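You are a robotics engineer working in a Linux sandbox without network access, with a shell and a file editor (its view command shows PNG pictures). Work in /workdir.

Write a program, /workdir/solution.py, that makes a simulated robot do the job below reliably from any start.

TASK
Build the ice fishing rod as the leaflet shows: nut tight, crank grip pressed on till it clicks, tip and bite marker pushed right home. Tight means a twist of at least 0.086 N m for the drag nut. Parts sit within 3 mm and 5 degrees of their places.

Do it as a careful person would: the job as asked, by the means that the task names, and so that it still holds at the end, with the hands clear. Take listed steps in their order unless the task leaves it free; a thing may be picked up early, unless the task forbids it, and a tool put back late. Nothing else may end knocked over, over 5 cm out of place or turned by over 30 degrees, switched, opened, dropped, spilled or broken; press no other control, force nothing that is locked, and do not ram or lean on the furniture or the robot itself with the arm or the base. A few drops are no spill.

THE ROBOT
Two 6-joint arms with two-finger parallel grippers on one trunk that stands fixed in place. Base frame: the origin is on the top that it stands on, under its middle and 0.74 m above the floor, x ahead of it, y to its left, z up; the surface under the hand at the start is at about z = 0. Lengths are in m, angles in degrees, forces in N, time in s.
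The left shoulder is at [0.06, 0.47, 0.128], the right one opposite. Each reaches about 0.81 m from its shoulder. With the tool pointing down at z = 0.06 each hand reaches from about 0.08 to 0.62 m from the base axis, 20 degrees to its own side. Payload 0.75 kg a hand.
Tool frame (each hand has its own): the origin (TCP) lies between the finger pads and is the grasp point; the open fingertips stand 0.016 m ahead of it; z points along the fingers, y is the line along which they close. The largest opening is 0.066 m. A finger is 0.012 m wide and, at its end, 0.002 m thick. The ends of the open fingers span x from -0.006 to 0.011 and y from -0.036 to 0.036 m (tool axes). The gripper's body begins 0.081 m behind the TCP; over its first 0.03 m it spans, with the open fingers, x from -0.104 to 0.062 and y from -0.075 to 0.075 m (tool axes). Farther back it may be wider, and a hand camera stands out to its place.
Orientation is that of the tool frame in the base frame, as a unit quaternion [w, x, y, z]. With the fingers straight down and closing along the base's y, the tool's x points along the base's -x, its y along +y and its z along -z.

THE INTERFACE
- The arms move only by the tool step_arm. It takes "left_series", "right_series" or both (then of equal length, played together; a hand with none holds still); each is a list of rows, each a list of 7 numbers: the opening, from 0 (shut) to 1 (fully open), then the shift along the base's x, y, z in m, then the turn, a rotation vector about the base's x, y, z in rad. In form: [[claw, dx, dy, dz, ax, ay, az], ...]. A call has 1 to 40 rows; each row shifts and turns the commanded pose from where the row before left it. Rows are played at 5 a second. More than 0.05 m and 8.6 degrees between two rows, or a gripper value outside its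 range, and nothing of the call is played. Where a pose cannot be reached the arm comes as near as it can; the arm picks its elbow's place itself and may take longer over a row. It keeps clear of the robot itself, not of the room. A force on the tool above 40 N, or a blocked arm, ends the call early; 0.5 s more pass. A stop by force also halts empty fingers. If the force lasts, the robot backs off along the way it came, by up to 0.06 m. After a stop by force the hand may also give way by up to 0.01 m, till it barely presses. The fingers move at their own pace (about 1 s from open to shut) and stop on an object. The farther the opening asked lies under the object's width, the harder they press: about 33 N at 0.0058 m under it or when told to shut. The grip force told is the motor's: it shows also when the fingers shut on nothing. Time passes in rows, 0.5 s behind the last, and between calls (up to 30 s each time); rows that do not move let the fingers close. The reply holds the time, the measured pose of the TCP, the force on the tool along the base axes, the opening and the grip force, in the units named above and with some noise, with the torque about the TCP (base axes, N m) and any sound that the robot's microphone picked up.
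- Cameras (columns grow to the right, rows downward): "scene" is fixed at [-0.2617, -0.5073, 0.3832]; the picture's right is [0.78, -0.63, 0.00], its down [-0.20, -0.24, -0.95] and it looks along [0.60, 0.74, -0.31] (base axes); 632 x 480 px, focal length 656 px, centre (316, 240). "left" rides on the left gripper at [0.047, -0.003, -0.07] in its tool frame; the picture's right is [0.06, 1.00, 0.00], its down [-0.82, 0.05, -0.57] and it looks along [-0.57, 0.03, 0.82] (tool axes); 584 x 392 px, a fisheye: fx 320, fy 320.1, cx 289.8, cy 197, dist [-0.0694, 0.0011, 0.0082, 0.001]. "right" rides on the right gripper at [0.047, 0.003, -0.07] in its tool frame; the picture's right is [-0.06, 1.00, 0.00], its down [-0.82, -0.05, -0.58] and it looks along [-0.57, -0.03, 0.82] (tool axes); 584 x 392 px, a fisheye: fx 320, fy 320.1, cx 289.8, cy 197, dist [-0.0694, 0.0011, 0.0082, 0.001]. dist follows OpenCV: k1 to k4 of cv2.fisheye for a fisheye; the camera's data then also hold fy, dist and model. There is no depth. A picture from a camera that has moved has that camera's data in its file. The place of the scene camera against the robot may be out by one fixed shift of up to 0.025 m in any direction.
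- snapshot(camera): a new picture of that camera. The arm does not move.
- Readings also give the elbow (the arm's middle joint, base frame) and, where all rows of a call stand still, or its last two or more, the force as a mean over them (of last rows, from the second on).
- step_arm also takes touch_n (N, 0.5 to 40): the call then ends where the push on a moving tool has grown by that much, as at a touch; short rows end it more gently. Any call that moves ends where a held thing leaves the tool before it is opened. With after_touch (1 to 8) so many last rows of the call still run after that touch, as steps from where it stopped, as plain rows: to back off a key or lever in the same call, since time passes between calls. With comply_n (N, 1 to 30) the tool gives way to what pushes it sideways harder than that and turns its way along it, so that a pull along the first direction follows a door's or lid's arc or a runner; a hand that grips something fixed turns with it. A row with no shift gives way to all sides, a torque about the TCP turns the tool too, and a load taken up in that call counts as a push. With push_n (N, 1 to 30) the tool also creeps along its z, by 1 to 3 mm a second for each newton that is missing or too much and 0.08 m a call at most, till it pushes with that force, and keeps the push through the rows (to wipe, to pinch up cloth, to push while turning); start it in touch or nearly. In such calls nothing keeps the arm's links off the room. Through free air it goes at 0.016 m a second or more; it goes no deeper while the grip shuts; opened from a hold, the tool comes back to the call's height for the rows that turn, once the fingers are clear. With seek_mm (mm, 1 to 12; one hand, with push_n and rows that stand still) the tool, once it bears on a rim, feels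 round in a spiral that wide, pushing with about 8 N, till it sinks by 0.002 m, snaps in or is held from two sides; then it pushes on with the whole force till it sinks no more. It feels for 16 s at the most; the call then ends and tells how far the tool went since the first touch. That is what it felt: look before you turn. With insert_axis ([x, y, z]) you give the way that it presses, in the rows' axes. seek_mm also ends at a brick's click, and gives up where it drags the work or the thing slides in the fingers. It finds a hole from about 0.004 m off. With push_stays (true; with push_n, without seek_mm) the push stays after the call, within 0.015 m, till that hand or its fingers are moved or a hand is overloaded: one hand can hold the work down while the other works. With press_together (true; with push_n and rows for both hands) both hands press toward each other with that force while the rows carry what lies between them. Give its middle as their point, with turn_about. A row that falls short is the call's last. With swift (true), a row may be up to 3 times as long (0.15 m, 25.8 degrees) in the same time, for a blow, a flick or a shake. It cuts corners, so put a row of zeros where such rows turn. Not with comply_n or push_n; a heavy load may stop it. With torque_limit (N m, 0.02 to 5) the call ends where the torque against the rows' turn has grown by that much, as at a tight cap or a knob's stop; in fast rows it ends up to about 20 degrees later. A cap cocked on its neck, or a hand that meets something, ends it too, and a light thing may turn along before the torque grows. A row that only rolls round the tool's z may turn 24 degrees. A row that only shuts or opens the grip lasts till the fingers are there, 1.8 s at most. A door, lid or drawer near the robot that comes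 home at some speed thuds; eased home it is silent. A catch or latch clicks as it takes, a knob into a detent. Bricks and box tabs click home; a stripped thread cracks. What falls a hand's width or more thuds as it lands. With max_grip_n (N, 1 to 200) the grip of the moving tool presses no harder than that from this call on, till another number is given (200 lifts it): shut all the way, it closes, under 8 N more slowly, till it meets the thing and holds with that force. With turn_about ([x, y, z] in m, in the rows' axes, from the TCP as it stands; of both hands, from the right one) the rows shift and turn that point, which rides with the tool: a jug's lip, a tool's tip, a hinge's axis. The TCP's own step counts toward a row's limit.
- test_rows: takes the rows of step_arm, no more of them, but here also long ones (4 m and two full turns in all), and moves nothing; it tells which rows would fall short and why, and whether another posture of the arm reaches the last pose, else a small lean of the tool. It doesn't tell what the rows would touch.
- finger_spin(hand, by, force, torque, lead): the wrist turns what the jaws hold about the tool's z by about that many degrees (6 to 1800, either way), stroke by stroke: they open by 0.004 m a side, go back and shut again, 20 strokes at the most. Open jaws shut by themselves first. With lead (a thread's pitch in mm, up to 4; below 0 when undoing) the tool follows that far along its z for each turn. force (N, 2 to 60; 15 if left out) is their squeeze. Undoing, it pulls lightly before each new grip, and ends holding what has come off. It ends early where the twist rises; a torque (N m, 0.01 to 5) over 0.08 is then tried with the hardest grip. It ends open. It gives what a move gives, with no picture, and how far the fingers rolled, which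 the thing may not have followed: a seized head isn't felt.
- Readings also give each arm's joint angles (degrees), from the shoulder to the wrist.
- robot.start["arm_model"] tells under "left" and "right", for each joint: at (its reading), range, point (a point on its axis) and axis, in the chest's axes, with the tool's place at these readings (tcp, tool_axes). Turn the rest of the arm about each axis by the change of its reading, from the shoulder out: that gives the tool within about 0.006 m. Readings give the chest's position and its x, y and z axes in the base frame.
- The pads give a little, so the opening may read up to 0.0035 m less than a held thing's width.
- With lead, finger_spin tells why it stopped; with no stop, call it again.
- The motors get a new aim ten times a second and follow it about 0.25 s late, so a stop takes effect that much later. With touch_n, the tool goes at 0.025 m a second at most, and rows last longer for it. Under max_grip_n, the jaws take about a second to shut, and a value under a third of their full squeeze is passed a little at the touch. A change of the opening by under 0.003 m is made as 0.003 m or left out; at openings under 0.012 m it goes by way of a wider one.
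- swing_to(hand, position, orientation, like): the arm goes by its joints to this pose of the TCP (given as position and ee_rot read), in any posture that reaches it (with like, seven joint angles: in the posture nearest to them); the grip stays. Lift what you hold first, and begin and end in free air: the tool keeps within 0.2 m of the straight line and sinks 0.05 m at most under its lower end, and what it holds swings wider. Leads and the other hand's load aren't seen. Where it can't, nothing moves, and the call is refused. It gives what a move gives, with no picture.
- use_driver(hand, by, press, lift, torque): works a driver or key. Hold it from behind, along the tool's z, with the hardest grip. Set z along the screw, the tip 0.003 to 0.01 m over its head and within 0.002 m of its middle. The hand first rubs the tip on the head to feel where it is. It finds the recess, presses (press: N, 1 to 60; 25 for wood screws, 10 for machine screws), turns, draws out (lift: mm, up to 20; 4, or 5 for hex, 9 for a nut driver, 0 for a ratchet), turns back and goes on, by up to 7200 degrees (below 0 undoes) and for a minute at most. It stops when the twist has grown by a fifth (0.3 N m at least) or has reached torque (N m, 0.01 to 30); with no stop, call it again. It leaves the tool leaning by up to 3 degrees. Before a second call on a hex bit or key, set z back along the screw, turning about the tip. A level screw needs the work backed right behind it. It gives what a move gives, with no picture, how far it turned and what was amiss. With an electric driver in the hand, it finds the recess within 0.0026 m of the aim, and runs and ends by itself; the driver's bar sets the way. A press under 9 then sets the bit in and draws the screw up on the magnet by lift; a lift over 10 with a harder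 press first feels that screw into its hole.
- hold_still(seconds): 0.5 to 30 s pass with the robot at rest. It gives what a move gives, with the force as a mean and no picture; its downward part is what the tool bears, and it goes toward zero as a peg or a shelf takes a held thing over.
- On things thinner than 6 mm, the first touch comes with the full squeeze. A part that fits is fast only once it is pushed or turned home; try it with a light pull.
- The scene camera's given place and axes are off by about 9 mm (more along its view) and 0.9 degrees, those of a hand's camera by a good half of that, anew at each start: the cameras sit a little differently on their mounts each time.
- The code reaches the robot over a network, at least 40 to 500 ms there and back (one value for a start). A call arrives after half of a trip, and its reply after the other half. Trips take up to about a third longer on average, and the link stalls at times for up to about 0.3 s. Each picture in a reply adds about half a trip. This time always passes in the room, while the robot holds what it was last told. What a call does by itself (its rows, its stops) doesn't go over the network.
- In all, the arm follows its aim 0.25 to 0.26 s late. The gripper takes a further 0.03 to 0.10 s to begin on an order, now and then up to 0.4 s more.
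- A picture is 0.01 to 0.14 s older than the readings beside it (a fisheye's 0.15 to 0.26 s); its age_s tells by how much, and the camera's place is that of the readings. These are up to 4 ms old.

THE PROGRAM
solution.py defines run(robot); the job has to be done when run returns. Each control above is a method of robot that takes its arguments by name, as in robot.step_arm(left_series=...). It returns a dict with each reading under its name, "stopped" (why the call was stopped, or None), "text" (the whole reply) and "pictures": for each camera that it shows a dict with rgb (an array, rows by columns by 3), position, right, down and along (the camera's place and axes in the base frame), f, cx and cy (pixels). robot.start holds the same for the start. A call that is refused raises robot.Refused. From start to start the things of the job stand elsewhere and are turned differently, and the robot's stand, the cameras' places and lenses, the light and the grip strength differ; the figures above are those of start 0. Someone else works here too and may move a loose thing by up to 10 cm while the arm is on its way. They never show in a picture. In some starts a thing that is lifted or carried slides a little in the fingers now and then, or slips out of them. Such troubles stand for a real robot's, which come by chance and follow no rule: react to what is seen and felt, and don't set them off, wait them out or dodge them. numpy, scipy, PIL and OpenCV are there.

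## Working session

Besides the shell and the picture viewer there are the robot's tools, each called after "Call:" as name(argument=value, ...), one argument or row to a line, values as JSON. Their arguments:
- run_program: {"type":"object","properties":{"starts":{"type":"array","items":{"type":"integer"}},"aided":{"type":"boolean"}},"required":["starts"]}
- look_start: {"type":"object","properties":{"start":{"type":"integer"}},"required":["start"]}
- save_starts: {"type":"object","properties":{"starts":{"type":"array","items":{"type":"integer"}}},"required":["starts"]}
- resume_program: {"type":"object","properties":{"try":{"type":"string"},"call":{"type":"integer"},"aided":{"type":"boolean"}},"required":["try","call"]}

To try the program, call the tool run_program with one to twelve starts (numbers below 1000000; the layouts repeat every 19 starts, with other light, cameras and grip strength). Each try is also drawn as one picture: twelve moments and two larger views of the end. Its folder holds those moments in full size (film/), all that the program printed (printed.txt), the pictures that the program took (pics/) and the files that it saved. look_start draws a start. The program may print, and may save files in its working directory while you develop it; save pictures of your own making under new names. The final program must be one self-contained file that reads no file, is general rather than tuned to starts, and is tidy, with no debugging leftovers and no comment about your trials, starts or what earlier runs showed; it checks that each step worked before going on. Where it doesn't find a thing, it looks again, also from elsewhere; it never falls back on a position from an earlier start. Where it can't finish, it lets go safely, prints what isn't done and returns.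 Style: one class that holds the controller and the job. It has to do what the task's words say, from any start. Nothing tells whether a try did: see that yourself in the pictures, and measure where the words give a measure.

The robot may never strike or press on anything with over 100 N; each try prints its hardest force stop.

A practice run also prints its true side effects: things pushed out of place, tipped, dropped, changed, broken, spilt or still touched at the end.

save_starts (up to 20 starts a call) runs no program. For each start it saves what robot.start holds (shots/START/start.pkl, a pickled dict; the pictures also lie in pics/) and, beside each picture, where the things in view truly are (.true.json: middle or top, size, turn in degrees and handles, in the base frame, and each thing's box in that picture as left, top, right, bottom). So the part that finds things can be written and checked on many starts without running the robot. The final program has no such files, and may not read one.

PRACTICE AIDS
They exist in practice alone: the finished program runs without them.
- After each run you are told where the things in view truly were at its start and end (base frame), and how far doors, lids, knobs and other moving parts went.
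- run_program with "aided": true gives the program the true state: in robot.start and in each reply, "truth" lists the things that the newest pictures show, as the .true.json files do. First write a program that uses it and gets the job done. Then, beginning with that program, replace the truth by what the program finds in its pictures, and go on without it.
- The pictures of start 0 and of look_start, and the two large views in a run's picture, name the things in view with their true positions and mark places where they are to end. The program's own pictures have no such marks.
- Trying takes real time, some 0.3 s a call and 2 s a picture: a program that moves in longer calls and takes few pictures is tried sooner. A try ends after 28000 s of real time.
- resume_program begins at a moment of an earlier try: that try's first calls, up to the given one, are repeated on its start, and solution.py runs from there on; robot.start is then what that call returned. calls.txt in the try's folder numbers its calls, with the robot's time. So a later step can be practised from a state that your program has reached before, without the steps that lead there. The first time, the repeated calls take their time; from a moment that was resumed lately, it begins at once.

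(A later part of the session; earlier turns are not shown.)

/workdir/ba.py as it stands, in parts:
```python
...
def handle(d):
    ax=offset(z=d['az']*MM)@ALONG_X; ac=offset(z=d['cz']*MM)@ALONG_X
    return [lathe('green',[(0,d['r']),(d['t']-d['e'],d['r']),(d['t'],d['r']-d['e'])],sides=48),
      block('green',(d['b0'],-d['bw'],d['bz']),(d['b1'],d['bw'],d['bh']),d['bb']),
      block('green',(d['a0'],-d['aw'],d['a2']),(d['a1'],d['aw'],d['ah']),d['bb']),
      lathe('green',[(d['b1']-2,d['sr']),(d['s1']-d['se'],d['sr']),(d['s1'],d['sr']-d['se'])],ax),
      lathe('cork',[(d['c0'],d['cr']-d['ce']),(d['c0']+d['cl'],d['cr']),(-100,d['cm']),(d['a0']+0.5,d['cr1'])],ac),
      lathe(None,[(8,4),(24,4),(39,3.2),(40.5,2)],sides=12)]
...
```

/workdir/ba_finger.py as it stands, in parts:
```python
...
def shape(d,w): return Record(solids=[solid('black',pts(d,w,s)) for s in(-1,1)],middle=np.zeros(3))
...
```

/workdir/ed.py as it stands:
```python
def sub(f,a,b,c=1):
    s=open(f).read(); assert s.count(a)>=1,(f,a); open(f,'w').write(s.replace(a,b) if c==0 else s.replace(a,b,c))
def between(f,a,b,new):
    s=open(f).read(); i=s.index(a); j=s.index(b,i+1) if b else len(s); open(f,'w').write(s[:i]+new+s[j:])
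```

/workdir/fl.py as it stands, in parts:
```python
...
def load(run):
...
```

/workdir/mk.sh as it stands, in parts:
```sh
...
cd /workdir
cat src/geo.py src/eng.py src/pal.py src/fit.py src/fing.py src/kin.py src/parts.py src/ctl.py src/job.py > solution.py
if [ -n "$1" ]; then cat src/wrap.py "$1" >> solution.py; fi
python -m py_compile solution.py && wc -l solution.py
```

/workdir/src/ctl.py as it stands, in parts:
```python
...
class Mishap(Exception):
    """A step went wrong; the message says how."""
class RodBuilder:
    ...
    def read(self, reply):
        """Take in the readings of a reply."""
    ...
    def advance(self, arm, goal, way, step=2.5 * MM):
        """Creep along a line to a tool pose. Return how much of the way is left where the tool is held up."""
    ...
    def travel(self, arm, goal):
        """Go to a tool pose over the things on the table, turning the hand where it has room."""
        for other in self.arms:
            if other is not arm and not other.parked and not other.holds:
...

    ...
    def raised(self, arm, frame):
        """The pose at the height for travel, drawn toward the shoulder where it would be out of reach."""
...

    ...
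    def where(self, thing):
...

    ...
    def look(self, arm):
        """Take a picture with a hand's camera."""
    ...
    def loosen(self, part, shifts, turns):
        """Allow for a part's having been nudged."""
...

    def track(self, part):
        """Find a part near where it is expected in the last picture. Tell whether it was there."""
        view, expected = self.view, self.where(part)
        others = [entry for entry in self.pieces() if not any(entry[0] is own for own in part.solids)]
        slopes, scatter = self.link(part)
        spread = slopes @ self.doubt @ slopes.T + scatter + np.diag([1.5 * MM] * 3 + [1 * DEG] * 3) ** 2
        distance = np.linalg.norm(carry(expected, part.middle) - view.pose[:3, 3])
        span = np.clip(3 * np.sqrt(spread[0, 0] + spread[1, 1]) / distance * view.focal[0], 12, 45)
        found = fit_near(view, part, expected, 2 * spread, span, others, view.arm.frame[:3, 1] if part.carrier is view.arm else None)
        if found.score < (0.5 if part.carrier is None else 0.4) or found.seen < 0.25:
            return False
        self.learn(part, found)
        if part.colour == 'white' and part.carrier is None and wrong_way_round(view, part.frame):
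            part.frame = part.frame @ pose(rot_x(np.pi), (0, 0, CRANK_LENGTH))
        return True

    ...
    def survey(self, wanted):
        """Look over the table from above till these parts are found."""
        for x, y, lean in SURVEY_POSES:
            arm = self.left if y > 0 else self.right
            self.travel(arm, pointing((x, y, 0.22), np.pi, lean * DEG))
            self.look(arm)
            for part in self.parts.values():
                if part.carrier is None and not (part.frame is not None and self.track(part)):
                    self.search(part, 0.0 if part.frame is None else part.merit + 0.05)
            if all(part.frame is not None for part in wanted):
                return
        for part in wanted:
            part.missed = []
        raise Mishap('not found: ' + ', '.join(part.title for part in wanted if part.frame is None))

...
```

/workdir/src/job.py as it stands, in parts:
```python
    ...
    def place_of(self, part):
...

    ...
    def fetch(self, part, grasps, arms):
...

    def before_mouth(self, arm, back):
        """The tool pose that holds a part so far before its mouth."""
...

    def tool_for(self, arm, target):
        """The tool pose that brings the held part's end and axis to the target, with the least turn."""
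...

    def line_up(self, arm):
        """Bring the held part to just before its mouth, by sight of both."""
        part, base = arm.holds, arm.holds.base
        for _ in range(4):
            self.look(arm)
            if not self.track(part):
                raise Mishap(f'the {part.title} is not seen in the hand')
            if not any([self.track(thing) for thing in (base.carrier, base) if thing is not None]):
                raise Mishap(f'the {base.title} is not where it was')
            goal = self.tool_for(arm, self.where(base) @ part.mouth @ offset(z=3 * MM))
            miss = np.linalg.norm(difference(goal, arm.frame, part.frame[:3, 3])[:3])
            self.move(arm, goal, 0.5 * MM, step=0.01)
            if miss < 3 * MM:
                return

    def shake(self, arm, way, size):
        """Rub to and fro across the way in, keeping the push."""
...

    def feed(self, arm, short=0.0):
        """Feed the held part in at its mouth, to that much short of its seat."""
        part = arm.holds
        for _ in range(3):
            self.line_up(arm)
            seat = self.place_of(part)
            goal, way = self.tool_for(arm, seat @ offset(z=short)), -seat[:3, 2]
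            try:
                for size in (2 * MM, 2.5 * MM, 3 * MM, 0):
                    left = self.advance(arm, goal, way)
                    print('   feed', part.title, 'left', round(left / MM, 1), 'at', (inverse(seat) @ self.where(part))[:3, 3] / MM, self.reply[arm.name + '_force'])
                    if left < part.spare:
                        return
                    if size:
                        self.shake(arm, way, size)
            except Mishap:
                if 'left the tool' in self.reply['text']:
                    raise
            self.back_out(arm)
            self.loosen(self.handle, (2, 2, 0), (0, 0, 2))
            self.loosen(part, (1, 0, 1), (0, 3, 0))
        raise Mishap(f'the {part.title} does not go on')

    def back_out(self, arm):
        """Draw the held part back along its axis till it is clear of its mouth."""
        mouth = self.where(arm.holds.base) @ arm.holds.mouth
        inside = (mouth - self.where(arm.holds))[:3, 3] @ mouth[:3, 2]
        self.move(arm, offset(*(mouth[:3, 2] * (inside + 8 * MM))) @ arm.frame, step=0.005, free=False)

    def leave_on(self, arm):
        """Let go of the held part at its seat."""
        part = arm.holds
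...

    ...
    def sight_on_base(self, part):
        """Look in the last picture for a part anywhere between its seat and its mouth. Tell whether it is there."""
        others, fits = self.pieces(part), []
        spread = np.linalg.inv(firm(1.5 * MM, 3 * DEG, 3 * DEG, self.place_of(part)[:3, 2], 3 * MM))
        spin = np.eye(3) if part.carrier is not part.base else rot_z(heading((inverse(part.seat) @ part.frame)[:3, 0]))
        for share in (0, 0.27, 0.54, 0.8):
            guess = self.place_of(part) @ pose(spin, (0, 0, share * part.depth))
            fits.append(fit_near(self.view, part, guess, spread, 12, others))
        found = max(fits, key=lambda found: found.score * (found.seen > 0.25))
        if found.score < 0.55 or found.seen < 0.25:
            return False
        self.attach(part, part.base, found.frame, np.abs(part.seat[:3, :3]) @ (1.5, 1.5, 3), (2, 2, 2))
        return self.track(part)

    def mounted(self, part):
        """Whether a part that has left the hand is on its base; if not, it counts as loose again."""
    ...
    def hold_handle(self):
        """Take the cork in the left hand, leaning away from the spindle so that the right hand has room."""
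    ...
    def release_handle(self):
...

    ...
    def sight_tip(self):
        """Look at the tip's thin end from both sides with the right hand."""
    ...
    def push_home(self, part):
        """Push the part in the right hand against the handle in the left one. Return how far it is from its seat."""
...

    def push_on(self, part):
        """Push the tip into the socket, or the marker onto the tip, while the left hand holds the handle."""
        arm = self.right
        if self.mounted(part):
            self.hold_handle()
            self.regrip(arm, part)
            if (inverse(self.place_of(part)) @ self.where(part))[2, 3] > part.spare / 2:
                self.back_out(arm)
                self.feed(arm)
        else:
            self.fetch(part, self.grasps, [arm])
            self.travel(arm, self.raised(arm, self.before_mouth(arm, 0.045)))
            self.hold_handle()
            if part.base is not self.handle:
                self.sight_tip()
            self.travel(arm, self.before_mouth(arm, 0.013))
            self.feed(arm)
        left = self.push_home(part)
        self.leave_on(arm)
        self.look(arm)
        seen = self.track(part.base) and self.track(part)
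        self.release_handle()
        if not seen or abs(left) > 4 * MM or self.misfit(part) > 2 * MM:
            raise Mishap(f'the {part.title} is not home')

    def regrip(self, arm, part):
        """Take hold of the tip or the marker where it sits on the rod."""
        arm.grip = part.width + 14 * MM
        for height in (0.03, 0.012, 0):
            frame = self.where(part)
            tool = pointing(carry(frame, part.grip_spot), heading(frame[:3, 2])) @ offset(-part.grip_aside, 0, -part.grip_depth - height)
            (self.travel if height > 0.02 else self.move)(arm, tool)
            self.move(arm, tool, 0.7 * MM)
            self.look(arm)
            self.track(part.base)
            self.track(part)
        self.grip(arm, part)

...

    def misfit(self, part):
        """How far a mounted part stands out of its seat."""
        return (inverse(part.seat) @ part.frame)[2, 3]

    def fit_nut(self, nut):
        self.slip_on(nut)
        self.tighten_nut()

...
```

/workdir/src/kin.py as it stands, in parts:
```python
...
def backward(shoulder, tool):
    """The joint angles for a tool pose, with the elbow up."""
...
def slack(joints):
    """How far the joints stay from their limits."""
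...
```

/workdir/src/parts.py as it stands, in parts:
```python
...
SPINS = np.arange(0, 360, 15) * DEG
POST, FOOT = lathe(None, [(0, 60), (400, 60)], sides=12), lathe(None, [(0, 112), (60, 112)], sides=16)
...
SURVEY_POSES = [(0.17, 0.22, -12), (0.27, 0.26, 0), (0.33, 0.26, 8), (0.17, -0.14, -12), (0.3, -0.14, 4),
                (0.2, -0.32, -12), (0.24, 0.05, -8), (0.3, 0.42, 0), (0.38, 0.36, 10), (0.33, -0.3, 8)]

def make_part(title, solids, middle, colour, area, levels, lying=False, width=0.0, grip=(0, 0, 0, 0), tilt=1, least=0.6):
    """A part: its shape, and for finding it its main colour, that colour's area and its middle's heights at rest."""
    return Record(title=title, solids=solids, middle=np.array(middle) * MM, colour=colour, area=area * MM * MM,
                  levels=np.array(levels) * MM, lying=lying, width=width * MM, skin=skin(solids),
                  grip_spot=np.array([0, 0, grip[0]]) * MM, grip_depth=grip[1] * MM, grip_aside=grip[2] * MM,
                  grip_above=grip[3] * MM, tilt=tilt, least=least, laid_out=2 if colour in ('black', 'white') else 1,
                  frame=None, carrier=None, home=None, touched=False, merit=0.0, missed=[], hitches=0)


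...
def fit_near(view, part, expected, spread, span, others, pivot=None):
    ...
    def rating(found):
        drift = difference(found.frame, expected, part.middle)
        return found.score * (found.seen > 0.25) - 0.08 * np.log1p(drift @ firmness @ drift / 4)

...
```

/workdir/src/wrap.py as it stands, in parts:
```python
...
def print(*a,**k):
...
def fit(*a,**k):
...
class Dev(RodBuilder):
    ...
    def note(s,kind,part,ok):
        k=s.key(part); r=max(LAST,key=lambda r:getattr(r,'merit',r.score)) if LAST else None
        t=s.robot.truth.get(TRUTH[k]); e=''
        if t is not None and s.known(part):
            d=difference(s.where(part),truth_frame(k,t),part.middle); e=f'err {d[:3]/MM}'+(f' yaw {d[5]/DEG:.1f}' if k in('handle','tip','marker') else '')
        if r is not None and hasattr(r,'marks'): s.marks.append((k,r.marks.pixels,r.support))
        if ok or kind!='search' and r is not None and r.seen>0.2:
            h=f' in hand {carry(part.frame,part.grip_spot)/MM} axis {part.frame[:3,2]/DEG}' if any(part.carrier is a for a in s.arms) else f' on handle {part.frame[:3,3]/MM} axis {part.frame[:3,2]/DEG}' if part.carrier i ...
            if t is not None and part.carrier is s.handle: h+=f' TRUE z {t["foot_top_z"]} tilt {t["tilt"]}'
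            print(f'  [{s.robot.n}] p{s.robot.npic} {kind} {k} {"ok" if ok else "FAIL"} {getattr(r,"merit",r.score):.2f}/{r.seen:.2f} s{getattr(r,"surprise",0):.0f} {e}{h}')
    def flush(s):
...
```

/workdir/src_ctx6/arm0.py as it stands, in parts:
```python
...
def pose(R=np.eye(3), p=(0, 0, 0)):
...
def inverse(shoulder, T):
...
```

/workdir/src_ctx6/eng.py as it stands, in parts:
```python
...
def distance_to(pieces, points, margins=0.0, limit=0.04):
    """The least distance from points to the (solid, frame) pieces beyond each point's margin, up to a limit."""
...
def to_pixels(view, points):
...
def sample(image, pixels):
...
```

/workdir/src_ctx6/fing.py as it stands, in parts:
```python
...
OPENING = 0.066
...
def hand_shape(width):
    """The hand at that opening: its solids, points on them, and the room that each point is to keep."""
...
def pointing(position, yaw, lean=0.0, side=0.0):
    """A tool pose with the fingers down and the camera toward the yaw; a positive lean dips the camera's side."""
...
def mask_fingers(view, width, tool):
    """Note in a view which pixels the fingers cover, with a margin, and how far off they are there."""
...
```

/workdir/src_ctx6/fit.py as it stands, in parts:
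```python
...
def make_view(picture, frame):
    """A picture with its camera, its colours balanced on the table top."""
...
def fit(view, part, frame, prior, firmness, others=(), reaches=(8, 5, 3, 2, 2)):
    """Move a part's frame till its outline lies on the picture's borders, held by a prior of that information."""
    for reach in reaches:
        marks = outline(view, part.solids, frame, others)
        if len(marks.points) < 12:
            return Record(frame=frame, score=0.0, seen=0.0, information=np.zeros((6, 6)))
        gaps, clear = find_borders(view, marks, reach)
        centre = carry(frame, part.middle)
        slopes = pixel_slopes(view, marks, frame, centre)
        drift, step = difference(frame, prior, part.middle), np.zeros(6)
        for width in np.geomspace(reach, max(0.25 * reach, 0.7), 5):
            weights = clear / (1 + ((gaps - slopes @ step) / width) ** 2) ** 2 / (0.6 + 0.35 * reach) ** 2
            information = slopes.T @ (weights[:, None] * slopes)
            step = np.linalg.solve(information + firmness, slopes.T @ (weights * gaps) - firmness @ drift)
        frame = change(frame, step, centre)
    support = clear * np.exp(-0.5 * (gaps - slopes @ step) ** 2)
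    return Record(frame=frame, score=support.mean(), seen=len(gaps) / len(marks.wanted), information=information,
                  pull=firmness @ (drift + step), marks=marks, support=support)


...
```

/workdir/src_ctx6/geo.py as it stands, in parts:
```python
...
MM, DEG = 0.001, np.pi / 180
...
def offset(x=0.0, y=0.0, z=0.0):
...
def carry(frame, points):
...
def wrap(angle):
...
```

View /tmp/a.png

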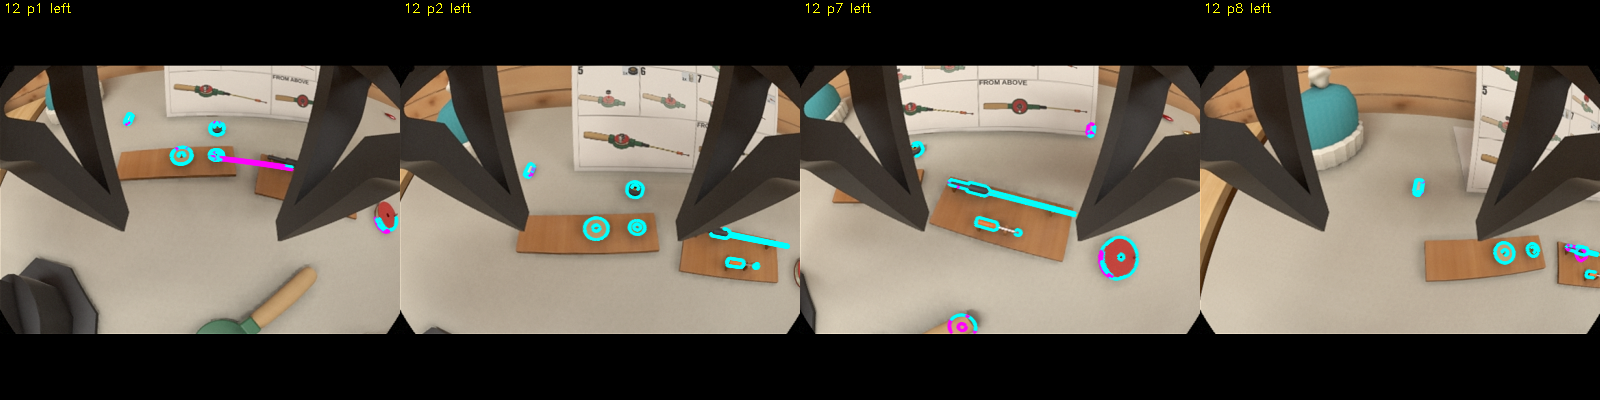

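```bash
cd /workdir; ls shots/0 shots/0/pics; python - <<'E'
import json,glob
for s in range(19):
    T={}
    for f in glob.glob(f'/workdir/shots/{s}/**/*.true.json',recursive=True):
        d=json.load(open(f)); d=d['things'] if isinstance(d,dict) else d
        for t in d: T[t['name']]=t
    print(s,' '.join(f"{k[:5]}({T[k]['centre'][0]*100:.0f},{T[k]['centre'][1]*100:.0f}{',%.0f'%T[k]['yaw'] if k in('rod handle','yellow rod tip','leaflet') else ''})" for k in ('rod handle','red line spool','drag nut','crank grip','yellow rod tip','leaflet') if k in T))
E
```

```text
shots/0:
pics
start.pkl

shots/0/pics:
000_left.json
000_left.png
000_left.true.json
000_right.json
000_right.png
000_right.true.json
000_scene.json
000_scene.png
000_scene.true.json
0 rod h(17,8,-108) red l(20,-16) drag (23,30) crank(34,43) yello(37,-6,-123) leafl(57,5,-88)
1 rod h(24,13,-72) red l(20,-10) drag (28,29) crank(16,34) yello(36,-13,-90) leafl(55,16,-88)
2 rod h(18,25,-58) red l(13,1) drag (39,45) crank(31,49) yello(34,-0,-70) leafl(56,17,-99)
3 rod h(18,6,-116) red l(12,-24) drag (39,20) crank(28,22) yello(28,-23,-126) leafl(52,-8,-87)
4 rod h(26,26,-114) red l(21,-9) drag (52,25) crank(40,41) yello(40,-4,-107) leafl(60,-4,-99)
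5 rod h(17,19,-79) red l(18,-5) drag (36,34) crank(51,33) yello(37,-7,-100)
6 rod h(22,30,-87) red l(22,3) drag (31,26) crank(37,34) yello(45,-6,-94) leafl(60,16,-86)
7 rod h(19,0,46) red l(6,-17) drag (34,10) crank(51,16) yello(39,-16,-99) leafl(58,-17,-85)
8 rod h(20,22,6) red l(26,-9) drag (26,34) crank(34,46) yello(44,4,-78) leafl(63,20,-89)
9 rod h(19,16,126) red l(15,-3) drag (40,16) crank(35,33) yello(37,-10,-64) leafl(57,1,-88)
10 rod h(13,-1,-107) red l(11,-29) drag (32,25) crank(39,27) yello(32,-21,-93) leafl(56,-19,-86)
11 rod h(26,10,-148) red l(31,-20) drag (38,22) crank(55,41) yello(48,1,-83) leafl(64,10,-90)
12 rod h(10,17,128) red l(26,-11) drag (43,21) crank(48,40) yello(34,3,-103) leafl(58,11,-88)
13 rod h(14,-20,168) red l(33,-19) drag (44,14) crank(30,28) yello(46,-16,-93) leafl(63,-12,-92)
14 rod h(20,16,-77) red l(20,-15) drag (44,12) crank(44,25) yello(44,-2,-64) leafl(62,2,-87)
15 rod h(16,13,101) red l(30,16) drag (44,9) crank(35,36) yello(48,-10,-90) leafl(64,5,-91)
16 rod h(16,17,148) red l(21,-25) drag (46,17) crank(42,31) yello(38,-13,-74) leafl(56,-7,-89)
17 rod h(27,-15,-88) red l(4,-17) drag (28,18) crank(40,29) yello(45,-10,-96) leafl(62,-13,-85)
18 rod h(20,13,10) red l(20,-14) drag (45,29) crank(49,39) yello(46,3,-71) leafl(63,7,-85)
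```

```bash
cd /workdir; cat > cover.py <<'E'
import pickle,sys,glob,numpy as np
for f in ('geo','eng','pal','fit','fing','kin','parts'): exec(open(f'src/{f}.py').read())
d=pickle.load(open('runs/031_start12/p001.pkl','rb')); v=make_view(d['pic'],d['tool']@d['mount']); mask_fingers(v,d['width'],d['tool'])
dr=pickle.load(open('runs/031_start12/p004.pkl','rb')); vr=make_view(dr['pic'],dr['tool']@dr['mount']); mask_fingers(vr,dr['width'],dr['tool'])
X,Y=np.arange(0.6,-0.06,-0.03),np.arange(0.6,-0.52,-0.02)
G=np.array([(x,y,0.01) for x in X for y in Y]); ok=(np.hypot(G[:,0],G[:,1])>0.08)&(np.hypot(G[:,0]-0.06,abs(G[:,1])-0.47)>0.13)
ring=np.array([(np.cos(a),np.sin(a),0) for a in SPINS[::4]])*0.025
fix=[(POST,np.eye(4))]+[(FOOT,offset(0.06,s*0.47)) for s in(1,-1)]; shape=hand_shape(OPENING)
def cover(x,y,yaw,lean):
    w,m=(v,d['mount']) if y>0 else (vr,dr['mount']); T=pointing((x,y,0.22),yaw*DEG,lean*DEG); w.pose=T@m
    q=backward(np.array([0.06,0.47*np.sign(y),0.128]),T)
    if slack(q)<8*DEG or distance_to(fix,carry(T,shape.points),shape.margins)<0.02: return None
    px=to_pixels(w,G[:,None]+ring); return (sample(w.free,px).min(1)>0.5)&(np.linalg.norm(G-w.pose[:3,3],axis=1)<1.5*w.pose[2,3])&ok
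def show(poses):
    n=sum(cover(*p)*1 for p in poses)
    for x,r,o in zip(X,n.reshape(len(X),-1),ok.reshape(len(X),-1)): print(f'{x:5.2f}',''.join(str(k) if k else '.' if g else '#' for k,g in zip(r,o)))
if __name__=='__main__':
    base=[(0.17,0.22,180,-12),(0.27,0.26,180,0),(0.33,0.26,180,8),(0.17,-0.14,180,-12),(0.3,-0.14,180,4)]
    print([cover(*p) is None for p in base]); base=[p for p in base if cover(*p) is not None]
    C={p:c for x in (0.12,0.16,0.2,0.25,0.3,0.34) for y in (-0.38,-0.3,-0.22,-0.14,-0.05,0.05,0.14,0.22,0.3,0.38,0.46) for yaw in (180,135,225,90,270) for lean in(-24,-12,0,8) for p in [(x,y,yaw,lean)] for c in [cover(*p)] if c is not None}
    n=sum(cover(*p)*1 for p in base); W=np.where((G[:,1]>-0.38)&(G[:,1]<0.52)&(G[:,0]>0),1,0.3)
    for _ in range(9):
        p=max(C,key=lambda p:(C[p]*W*0.2**n).sum()); print(p,(C[p]*(n==0)).sum(),end='; '); n=n+C[p]; base.append(p)
    print(); show(base)
E
python cover.py
```

```text
[False, False, False, False, False]
(0.34, -0.14, 135, -12) 95; (0.12, 0.05, 180, -24) 105; (0.34, 0.46, 180, -24) 74; (0.3, -0.22, 90, -24) 47; (0.3, 0.05, 180, -12) 20; (0.34, -0.38, 180, -24) 46; (0.3, 0.3, 270, -24) 15; (0.3, -0.38, 90, -24) 17; (0.34, 0.38, 225, -12) 11; 
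 0.60 11122222211111111111121..121111..111111112333322211111111
 0.57 122222222112222122223442222221111233222232333333211111111
 0.54 222222222212233233355542322222112232222232343333321111111
 0.51 22222222222233223344554332222222223222233232333332211111.
 0.48 12222222222232223444453232222222122333343232333332221111.
 0.45 133343222222233345555543332233433123334433233333222211211
 0.42 12344444333443444555552233333344322334443323343322333211.
 0.39 112444444444344445565334443333354345544433233245443322221
 0.36 .13544444443455555455444554445566445444444454444444442221
 0.33 ..3444555543566543445644755555545555556555544344444443221
 0.30 113344455545555555556666544444445666666665555444444444322
 0.27 123333334445544555555655544433334334555554355444444444322
 0.24 123334444445444444444443333333323234455554453334444333322
 0.21 112553333221221344445542111111112244335543332332111224322
 0.18 .123######11112223223333223333331244222322323333222#####1
 0.15 11##########1111122233323333333322332223223333332########
 0.12 1############11112222333333333332332222233333333#########
 0.09 1############22222221123222333322212222234444333#########
 0.06 #############111222222222111#####22222223233323##########
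 0.03 .############11122222222211#######22222232222111#########
-0.00 .############1112222222211########22222332221111#########
-0.03 ..##########111122221......#######.11111211111111########
```

```bash
cd /workdir; cat > /tmp/e.py <<'E'
import sys; sys.path.insert(0,'/workdir')
from ed import *
P,C,J,K,F='src/parts.py','src/ctl.py','src/job.py','src/kin.py','src/fit.py'
between(P,'SURVEY_POSES','\n\ndef make_part','''SURVEY_POSES = [  # x, y, yaw and lean of a hand: together they show all of the table that the arms reach
    (0.17, 0.22, 180, -12), (0.27, 0.26, 180, 0), (0.33, 0.26, 180, 8), (0.12, 0.05, 180, -24), (0.17, -0.14, 180, -12),
    (0.3, -0.14, 180, 4), (0.34, -0.14, 135, -12), (0.3, -0.22, 90, -24), (0.12, -0.2, 180, -24), (0.3, -0.38, 90, -24),
    (0.34, -0.38, 180, -24), (0.34, 0.46, 180, -24), (0.34, 0.38, 225, -12), (0.3, 0.3, 270, -24), (0.3, 0.05, 180, -12)]
''')
sub(C,"for x, y, lean in SURVEY_POSES:","for x, y, yaw, lean in SURVEY_POSES:")
sub(C,"pointing((x, y, 0.22), np.pi, lean * DEG)","pointing((x, y, 0.22), yaw * DEG, lean * DEG)")
sub(F,"return Record(frame=frame, score=0.0, seen=0.0, information=np.zeros((6, 6)))","return Record(frame=frame, score=0.0)")
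sub(F,'''    return Record(frame=frame, score=support.mean(), seen=len(gaps) / len(marks.wanted), information=information,
''','''    seen = len(gaps) / len(marks.wanted)
    return Record(frame=frame, score=support.mean() * min(seen / 0.25, 1), seen=seen, information=information,
''')
sub(P,"found.score * (found.seen > 0.25) - 0.08","found.score - 0.08")
sub(C,"if found.score < (0.5 if part.carrier is None else 0.4) or found.seen < 0.25:","if found.score < (0.5 if part.carrier is None else 0.4):")
sub(J,'''        found = max(fits, key=lambda found: found.score * (found.seen > 0.25))
        if found.score < 0.55 or found.seen < 0.25:
''','''        found = max(fits, key=lambda found: found.score)
        if found.score < 0.55 or np.linalg.norm((inverse(self.place_of(part)) @ found.frame)[:2, 3]) > 3 * MM:
''')
sub(J,"    def line_up(self, arm):","    def line_up(self, arm, lift):")
sub(J,"goal = self.tool_for(arm, self.where(base) @ part.mouth @ offset(z=3 * MM))","goal = self.tool_for(arm, offset(z=lift) @ self.where(base) @ part.mouth @ offset(z=3 * MM))")
between(J,"    def feed(","    def back_out",'''    def feed(self, arm, short=0.0):
        """Feed the held part in at its mouth, to that much short of its seat.

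        Where it catches, it is rubbed about; only the springy tip would follow that, so the marker is tried anew.
        """
        part = arm.holds
        lifts, rubs = ((0, 0, 0), (2, 2.5, 3, 0)) if part is not self.parts['marker'] else ((0, 0, 1, -1, 0, 1.7, -1.7), (0,))
        for lift in lifts:
            self.line_up(arm, lift * MM)
            seat = offset(z=lift * MM) @ self.place_of(part)
            goal, way = self.tool_for(arm, seat @ offset(z=short)), -seat[:3, 2]
            try:
                for size in rubs:
                    left = self.advance(arm, goal, way)
                    print('   feed', part.title, 'left', round(left / MM, 1), 'at', (inverse(seat) @ self.where(part))[:3, 3] / MM, self.reply[arm.name + '_force'])
                    if left < part.spare:
                        return
                    if size:
                        self.shake(arm, way, size * MM)
            except Mishap:
                if 'left the tool' in self.reply['text']:
                    raise
            self.back_out(arm)
        raise Mishap(f'the {part.title} does not go on')

''')
sub(J,'''@ arm.frame, step=0.005, free=False)
''','''@ arm.frame, step=0.005, free=False)
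        self.loosen(self.handle, (2, 2, 0), (0, 0, 2))
        self.loosen(arm.holds, (1, 0, 1), (0, 3, 0))
''')
between(J,"    def push_on(","    def regrip",'''    def push_on(self, part):
        """Push the tip into the socket, or the marker onto the tip, while the left hand holds the handle."""
        arm = self.right
        if self.mounted(part):
            self.hold_handle()
            self.regrip(arm, part)
        else:
            self.fetch(part, self.grasps, [arm])
            self.travel(arm, self.raised(arm, self.before_mouth(arm, 0.045)))
            self.hold_handle()
            self.start_on(arm, part)
        for _ in range(3):
            if abs(self.push_home(part)) < 4 * MM:
                break
            self.back_out(arm)
            self.start_on(arm, part)
        self.leave_on(arm)
        self.look(arm)
        home = self.track(part.base) and self.sight_on_base(part) and abs((inverse(part.seat) @ part.frame)[2, 3]) < 2 * MM
        self.release_handle()
        if not home:
            raise Mishap(f'the {part.title} is not home')

    def start_on(self, arm, part):
        """Bring the held tip or marker to its mouth, and in as far as it goes freely."""
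        if part.base is not self.handle:
            self.sight_tip()
        self.travel(arm, self.before_mouth(arm, 0.013))
        self.feed(arm)

''')
between(J,"    def misfit(","    def fit_nut","")
W='src/wrap.py'
sub(W,"r is not None and r.seen>0.2","r is not None and getattr(r,'seen',0)>0.1")
sub(W,"/{r.seen:.2f}","/{getattr(r,\"seen\",0):.2f}")
E
python /tmp/e.py && ./mk.sh exp/all.py; grep -h -A2 "jaws right 1[68] " runs/03[01]*/log.txt | grep -E "track (tip|marker)" | awk '{print $4, $0}' | sed -E 's/.*track (tip|marker).*on handle/\1/; s/TRUE.*//' | sort | head -50 | tr -s ' ' | paste - - -
```

```text
1849 solution.py
marker [ 0.1 0. 181.6] axis [ 0.4 0.4 57.3]	marker [ 0.1 0.1 181.8] axis [ 0.3 -0.1 57.3]	marker [ 0.1 -0. 181.8] axis [ 0.5 0.3 57.3]
marker [ 0.4 0.2 180. ] axis [ 0.5 0.1 57.3]	marker [ 0.5 -0.1 181.7] axis [ 0.5 -0.1 57.3]	marker [ 0.6 -0.1 179.9] axis [ 0.1 0.2 57.3]
marker [ 0.8 -0.8 176. ] axis [-0.9 1.2 57.3]	marker [ 1.3 -1.7 180.2] axis [-1.3 2.8 57.2]	marker [ 1.8 -0.8 180.7] axis [-1.2 1.9 57.3]
marker [ 4.5 1.6 170.2] axis [-3. -0.2 57.2]	marker [ 4.6 2. 169.6] axis [-1.8 -0.8 57.3]	marker [ 5.5 3.9 166.6] axis [-3.9 -1.4 57.1]
marker [ -0.1 -0. 182.1] axis [ 0.8 0.1 57.3]	tip [51.9 0.2 13. ] axis [57.3 -0.2 -0.8] 	tip [52.1 0.2 12.2] axis [57.3 -0.2 0.4] 
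tip [52.8 0.3 15.1] axis [57.3 -0.2 -0.8] 	tip [52.8 -0.1 13.4] axis [57.3 -0. 0. ] 	tip [52.8 -0.1 13.6] axis [57.3 0.2 0.5] 
tip [52.9 0.2 15. ] axis [57.3 -0.4 -1.9] 	tip [52.9 0.4 14.1] axis [57.3 -0.3 -0.5] 	tip [53. 0.1 15.1] axis [57.3 -0.4 -1.9] 
tip [53. 0.1 15.2] axis [57.3 -0.4 -2. ] 	tip [53. -0. 12.5] axis [57.3 -0.2 1.3] 	tip [53.1 0.2 14. ] axis [57.3 -0.1 0.6] 
tip [53.1 0.2 15.1] axis [57.3 -0.3 -1.8] 	tip [53.1 0.3 13.6] axis [57.3 -0.4 0.5] 	tip [53.1 -0.1 13.8] axis [57.3 0.1 -0.2] 
tip [53.1 -0.2 12.8] axis [57.3 0. 1. ] 	tip [53.1 -0.3 13.4] axis [57.3 0.1 0.1] 	tip [53.2 0.2 14.9] axis [57.3 -0.3 -1.4] 
tip [53.4 0.2 13.1] axis [57.3 -0.2 0.9] 	tip [53.4 0.3 12.7] axis [57.3 -0.1 0.7] 	tip [67.6 -0.4 8.5] axis [57.3 0.8 -1.2] 
tip [68.7 -0.2 13.5] axis [57.3 0.6 -0.7] 	tip [72.9 -0.3 14.6] axis [57.2 0.7 -3.3] 	tip [73.8 -0. 14.1] axis [57.2 0.4 -3.3] 
```

Call:
run_program(
  starts=[12,13,14,15,16,17,18],
  aided=true,
)

```text
start 12: the program ran to its end; ended at 782 s after 574 calls; force stops 0; side effects: none; picture: runs/032_start12/film.png
truly, at the start (base frame, m): rod handle middle [0.105, 0.172, 0.02], turned 128.0 degrees; cork washer middle [0.357, 0.269, 0.02], turned -86.0 degrees; red line spool middle [0.262, -0.114, 0.012], turned -97.0 degrees; brass washer middle [0.361, 0.214, 0.019], turned -86.0 degrees; yellow rod tip middle [0.339, 0.034, 0.02], turned -103.0 degrees; bite marker middle [0.298, 0.055, 0.02], turned -103.0 degrees; drag nut middle [0.434, 0.214, 0.007], turned 2.0 degrees; crank grip middle [0.475, 0.398, 0.006], turned -7.0 degrees; tip rest middle [0.32, 0.054, 0.011], turned -103.0 degrees; parts board middle [0.356, 0.284, 0.012], turned -86.0 degrees; woolly hat middle [0.571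, 0.598, 0.093], turned -75.0 degrees; leaflet middle [0.577, 0.108, 0.133], turned -88.0 degrees
truly, at the end (base frame, m): rod handle middle [0.196, 0.028, 0.02], turned -91.0 degrees; red line spool middle [0.195, -0.005, 0.023], turned -4.0 degrees; brass washer middle [0.195, -0.006, 0.026], turned -44.0 degrees; yellow rod tip middle [0.192, -0.158, 0.013], turned -91.0 degrees; bite marker middle [0.19, -0.27, 0.011], turned -92.0 degrees; drag nut middle [0.196, -0.005, 0.034], turned -59.0 degrees; crank grip middle [0.218, -0.006, 0.038], turned -53.0 degrees; parts board middle [0.356, 0.284, 0.012], turned -86.0 degrees; ice fishing lure middle [0.58, -0.45, 0.006], turned -88.0 degrees; woolly hat middle [0.571, 0.598, 0.093], turned -75.0 degrees; ice fishing lure middle [0.62, -0.37, 0.006], turned -101.0 degrees; tip rest middle [0.321, 0.054, 0.011], turned -103.0 degrees
The rod is built.

start 13: the program ran to its end; ended at 1227 s after 921 calls; force stops 0; side effects: none; picture: runs/032_start13/film.png
truly, at the start (base frame, m): rod handle middle [0.137, -0.197, 0.02], turned 168.0 degrees; cork washer middle [0.322, 0.074, 0.02], turned -120.0 degrees; red line spool middle [0.333, -0.186, 0.012], turned 124.0 degrees; brass washer middle [0.294, 0.027, 0.019], turned -120.0 degrees; yellow rod tip middle [0.457, -0.16, 0.02], turned -93.0 degrees; bite marker middle [0.414, -0.147, 0.02], turned -93.0 degrees; drag nut middle [0.441, 0.135, 0.007], turned -59.0 degrees; crank grip middle [0.299, 0.279, 0.006], turned -84.0 degrees; parts board middle [0.33, 0.087, 0.012], turned -120.0 degrees; tip rest middle [0.436, -0.144, 0.011], turned -93.0 degrees; leaflet middle [0.628, -0.123, 0.133], turned -92.0 degrees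; ice fishing lure middle [0.67, -0.52, 0.006], turned -101.0 degrees
truly, at the end (base frame, m): rod handle middle [0.195, 0.026, 0.02], turned -88.0 degrees; red line spool middle [0.196, -0.007, 0.023], turned -147.0 degrees; brass washer middle [0.196, -0.007, 0.026], turned 41.0 degrees; yellow rod tip middle [0.202, -0.16, 0.013], turned -88.0 degrees; bite marker middle [0.207, -0.271, 0.011], turned -88.0 degrees; drag nut middle [0.196, -0.007, 0.034], turned 128.0 degrees; crank grip middle [0.177, -0.019, 0.038], turned -112.0 degrees; woolly hat middle [0.621, 0.448, 0.093], turned -75.0 degrees; tip rest middle [0.436, -0.144, 0.011], turned -93.0 degrees; parts board middle [0.329, 0.088, 0.012], turned -121.0 degrees
trouble: the brass washer is not seen on the spindle
trouble: no grasp for the crank grip is within reach
trouble: the bite marker is not home
The rod is built.

start 14: the program ran to its end; ended at 982 s after 768 calls; force stops 0; side effects: none; picture: runs/032_start14/film.png
truly, at the start (base frame, m): rod handle middle [0.195, 0.165, 0.02], turned -77.0 degrees; cork washer middle [0.371, 0.215, 0.02], turned -87.0 degrees; red line spool middle [0.196, -0.147, 0.012], turned -74.0 degrees; brass washer middle [0.374, 0.16, 0.019], turned -87.0 degrees; yellow rod tip middle [0.445, -0.019, 0.02], turned -64.0 degrees; bite marker middle [0.4, -0.028, 0.02], turned -64.0 degrees; drag nut middle [0.442, 0.118, 0.007], turned 92.0 degrees; crank grip middle [0.437, 0.248, 0.006], turned 131.0 degrees; tip rest middle [0.418, -0.015, 0.011], turned -64.0 degrees; leaflet middle [0.623, 0.023, 0.133], turned -87.0 degrees; parts board middle [0.37, 0.23, 0.012], turned -87.0 degrees
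truly, at the end (base frame, m): rod handle middle [0.218, 0.039, 0.02], turned -96.0 degrees; red line spool middle [0.215, 0.006, 0.023], turned 40.0 degrees; brass washer middle [0.215, 0.007, 0.026], turned -145.0 degrees; yellow rod tip middle [0.199, -0.147, 0.013], turned -96.0 degrees; bite marker middle [0.188, -0.257, 0.011], turned -95.0 degrees; drag nut middle [0.215, 0.006, 0.034], turned 34.0 degrees; crank grip middle [0.232, 0.02, 0.038], turned 44.0 degrees; parts board middle [0.37, 0.229, 0.012], turned -87.0 degrees; woolly hat middle [0.621, 0.548, 0.093], turned -75.0 degrees
trouble: no grasp for the crank grip is within reach
trouble: the tip is not home
The rod is built.

start 15: the program ran to its end; ended at 1268 s after 883 calls; force stops 0; side effects: none; picture: runs/032_start15/film.png
truly, at the start (base frame, m): rod handle middle [0.16, 0.128, 0.02], turned 101.0 degrees; cork washer middle [0.393, 0.293, 0.02], turned -94.0 degrees; red line spool middle [0.305, 0.159, 0.012], turned 83.0 degrees; brass washer middle [0.389, 0.238, 0.019], turned -94.0 degrees; yellow rod tip middle [0.485, -0.102, 0.02], turned -90.0 degrees; bite marker middle [0.441, -0.091, 0.02], turned -90.0 degrees; drag nut middle [0.435, 0.092, 0.007], turned -150.0 degrees; crank grip middle [0.346, 0.361, 0.006], turned 4.0 degrees; tip rest middle [0.463, -0.087, 0.011], turned -90.0 degrees; parts board middle [0.394, 0.308, 0.012], turned -94.0 degrees; leaflet middle [0.643, 0.05, 0.133], turned -91.0 degrees; woolly hat middle [0.621, 0.548, 0.093], turned -75.0 degrees
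truly, at the end (base frame, m): rod handle middle [0.207, 0.026, 0.02], turned -91.0 degrees; red line spool middle [0.206, -0.007, 0.023], turned 171.0 degrees; brass washer middle [0.206, -0.007, 0.026], turned -110.0 degrees; yellow rod tip middle [0.205, -0.16, 0.013], turned -91.0 degrees; bite marker middle [0.203, -0.271, 0.011], turned -91.0 degrees; drag nut middle [0.207, -0.007, 0.034], turned -167.0 degrees; crank grip middle [0.184, -0.003, 0.038], turned 146.0 degrees; parts board middle [0.393, 0.308, 0.012], turned -95.0 degrees; woolly hat middle [0.621, 0.548, 0.093], turned -75.0 degrees
trouble: the bite marker is not home
The rod is built.

start 16: the program ran to its end; ended at 1855 s after 1660 calls; force stops 0; side effects: none; picture: runs/032_start16/film.png
truly, at the start (base frame, m): rod handle middle [0.159, 0.166, 0.02], turned 148.0 degrees; cork washer middle [0.359, 0.161, 0.02], turned -84.0 degrees; red line spool middle [0.209, -0.248, 0.012], turned -168.0 degrees; brass washer middle [0.365, 0.106, 0.019], turned -84.0 degrees; yellow rod tip middle [0.381, -0.134, 0.02], turned -74.0 degrees; bite marker middle [0.335, -0.136, 0.02], turned -74.0 degrees; drag nut middle [0.461, 0.173, 0.007], turned -75.0 degrees; crank grip middle [0.42, 0.31, 0.006], turned 81.0 degrees; tip rest middle [0.356, -0.126, 0.011], turned -74.0 degrees; parts board middle [0.357, 0.176, 0.012], turned -84.0 degrees; leaflet middle [0.561, -0.073, 0.133], turned -89.0 degrees
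truly, at the end (base frame, m): rod handle middle [0.181, 0.012, 0.02], turned -97.0 degrees; red line spool middle [0.177, -0.021, 0.023], turned -93.0 degrees; brass washer middle [0.177, -0.021, 0.026], turned 143.0 degrees; yellow rod tip middle [0.16, -0.173, 0.013], turned -97.0 degrees; bite marker middle [0.147, -0.283, 0.011], turned -97.0 degrees; drag nut middle [0.177, -0.021, 0.034], turned 14.0 degrees; crank grip middle [0.175, -0.043, 0.038], turned -102.0 degrees; parts board middle [0.355, 0.178, 0.012], turned -84.0 degrees; woolly hat middle [0.57, 0.498, 0.093], turned -75.0 degrees; tip rest middle [0.355, -0.126, 0.011], turned -74.0 degrees; ice fishing lure middle [0.62, -0.47, 0.006], turned -101.0 degrees
trouble: the bite marker is not home
trouble: the bite marker is not home
trouble: the bite marker is not home
trouble: the bite marker is not home
The rod is built.

start 17: the program ran to its end; ended at 1059 s after 704 calls; force stops 0; side effects: none; picture: runs/032_start17/film.png
truly, at the start (base frame, m): rod handle middle [0.269, -0.153, 0.02], turned -88.0 degrees; cork washer middle [0.421, 0.128, 0.02], turned -86.0 degrees; red line spool middle [0.039, -0.169, 0.012], turned -95.0 degrees; brass washer middle [0.425, 0.073, 0.019], turned -86.0 degrees; yellow rod tip middle [0.451, -0.097, 0.02], turned -96.0 degrees; bite marker middle [0.408, -0.081, 0.02], turned -96.0 degrees; drag nut middle [0.28, 0.175, 0.007], turned -132.0 degrees; crank grip middle [0.395, 0.292, 0.006], turned 176.0 degrees; parts board middle [0.42, 0.143, 0.012], turned -86.0 degrees; tip rest middle [0.43, -0.079, 0.011], turned -96.0 degrees; leaflet middle [0.621, -0.131, 0.133], turned -85.0 degrees
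truly, at the end (base frame, m): rod handle middle [0.219, 0.024, 0.02], turned -91.0 degrees; red line spool middle [0.218, -0.009, 0.023], turned -11.0 degrees; brass washer middle [0.219, -0.01, 0.026], turned 30.0 degrees; yellow rod tip middle [0.215, -0.162, 0.013], turned -91.0 degrees; bite marker middle [0.212, -0.273, 0.011], turned -91.0 degrees; drag nut middle [0.218, -0.009, 0.034], turned 131.0 degrees; crank grip middle [0.24, -0.014, 0.038], turned -37.0 degrees; parts board middle [0.42, 0.143, 0.012], turned -86.0 degrees; woolly hat middle [0.621, 0.448, 0.093], turned -75.0 degrees
trouble: the right hand cannot reach where it is to go
The rod is built.

start 18: the program ran to its end; ended at 1082 s after 835 calls; force stops 0; side effects: none; picture: runs/032_start18/film.png
truly, at the start (base frame, m): rod handle middle [0.201, 0.13, 0.02], turned 10.0 degrees; cork washer middle [0.368, 0.29, 0.02], turned -100.0 degrees; red line spool middle [0.2, -0.135, 0.012], turned -71.0 degrees; brass washer middle [0.359, 0.236, 0.019], turned -100.0 degrees; yellow rod tip middle [0.455, 0.027, 0.02], turned -71.0 degrees; bite marker middle [0.41, 0.024, 0.02], turned -71.0 degrees; drag nut middle [0.454, 0.287, 0.007], turned -26.0 degrees; crank grip middle [0.493, 0.392, 0.006], turned -29.0 degrees; parts board middle [0.371, 0.305, 0.012], turned -100.0 degrees; tip rest middle [0.429, 0.034, 0.011], turned -71.0 degrees; leaflet middle [0.628, 0.072, 0.133], turned -85.0 degrees; woolly hat middle [0.621, 0.598, 0.093], turned -75.0 degrees
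truly, at the end (base frame, m): rod handle middle [0.207, 0.031, 0.02], turned -96.0 degrees; red line spool middle [0.203, -0.001, 0.023], turned 11.0 degrees; brass washer middle [0.203, -0.001, 0.026], turned 136.0 degrees; yellow rod tip middle [0.187, -0.154, 0.013], turned -96.0 degrees; bite marker middle [0.174, -0.264, 0.011], turned -97.0 degrees; drag nut middle [0.204, -0.001, 0.034], turned 83.0 degrees; crank grip middle [0.225, 0.003, 0.038], turned 56.0 degrees; parts board middle [0.371, 0.304, 0.012], turned -100.0 degrees; woolly hat middle [0.621, 0.598, 0.093], turned -75.0 degrees; ice fishing lure middle [0.63, -0.45, 0.006], turned -88.0 degrees
trouble: the bite marker is not home
The rod is built.
```

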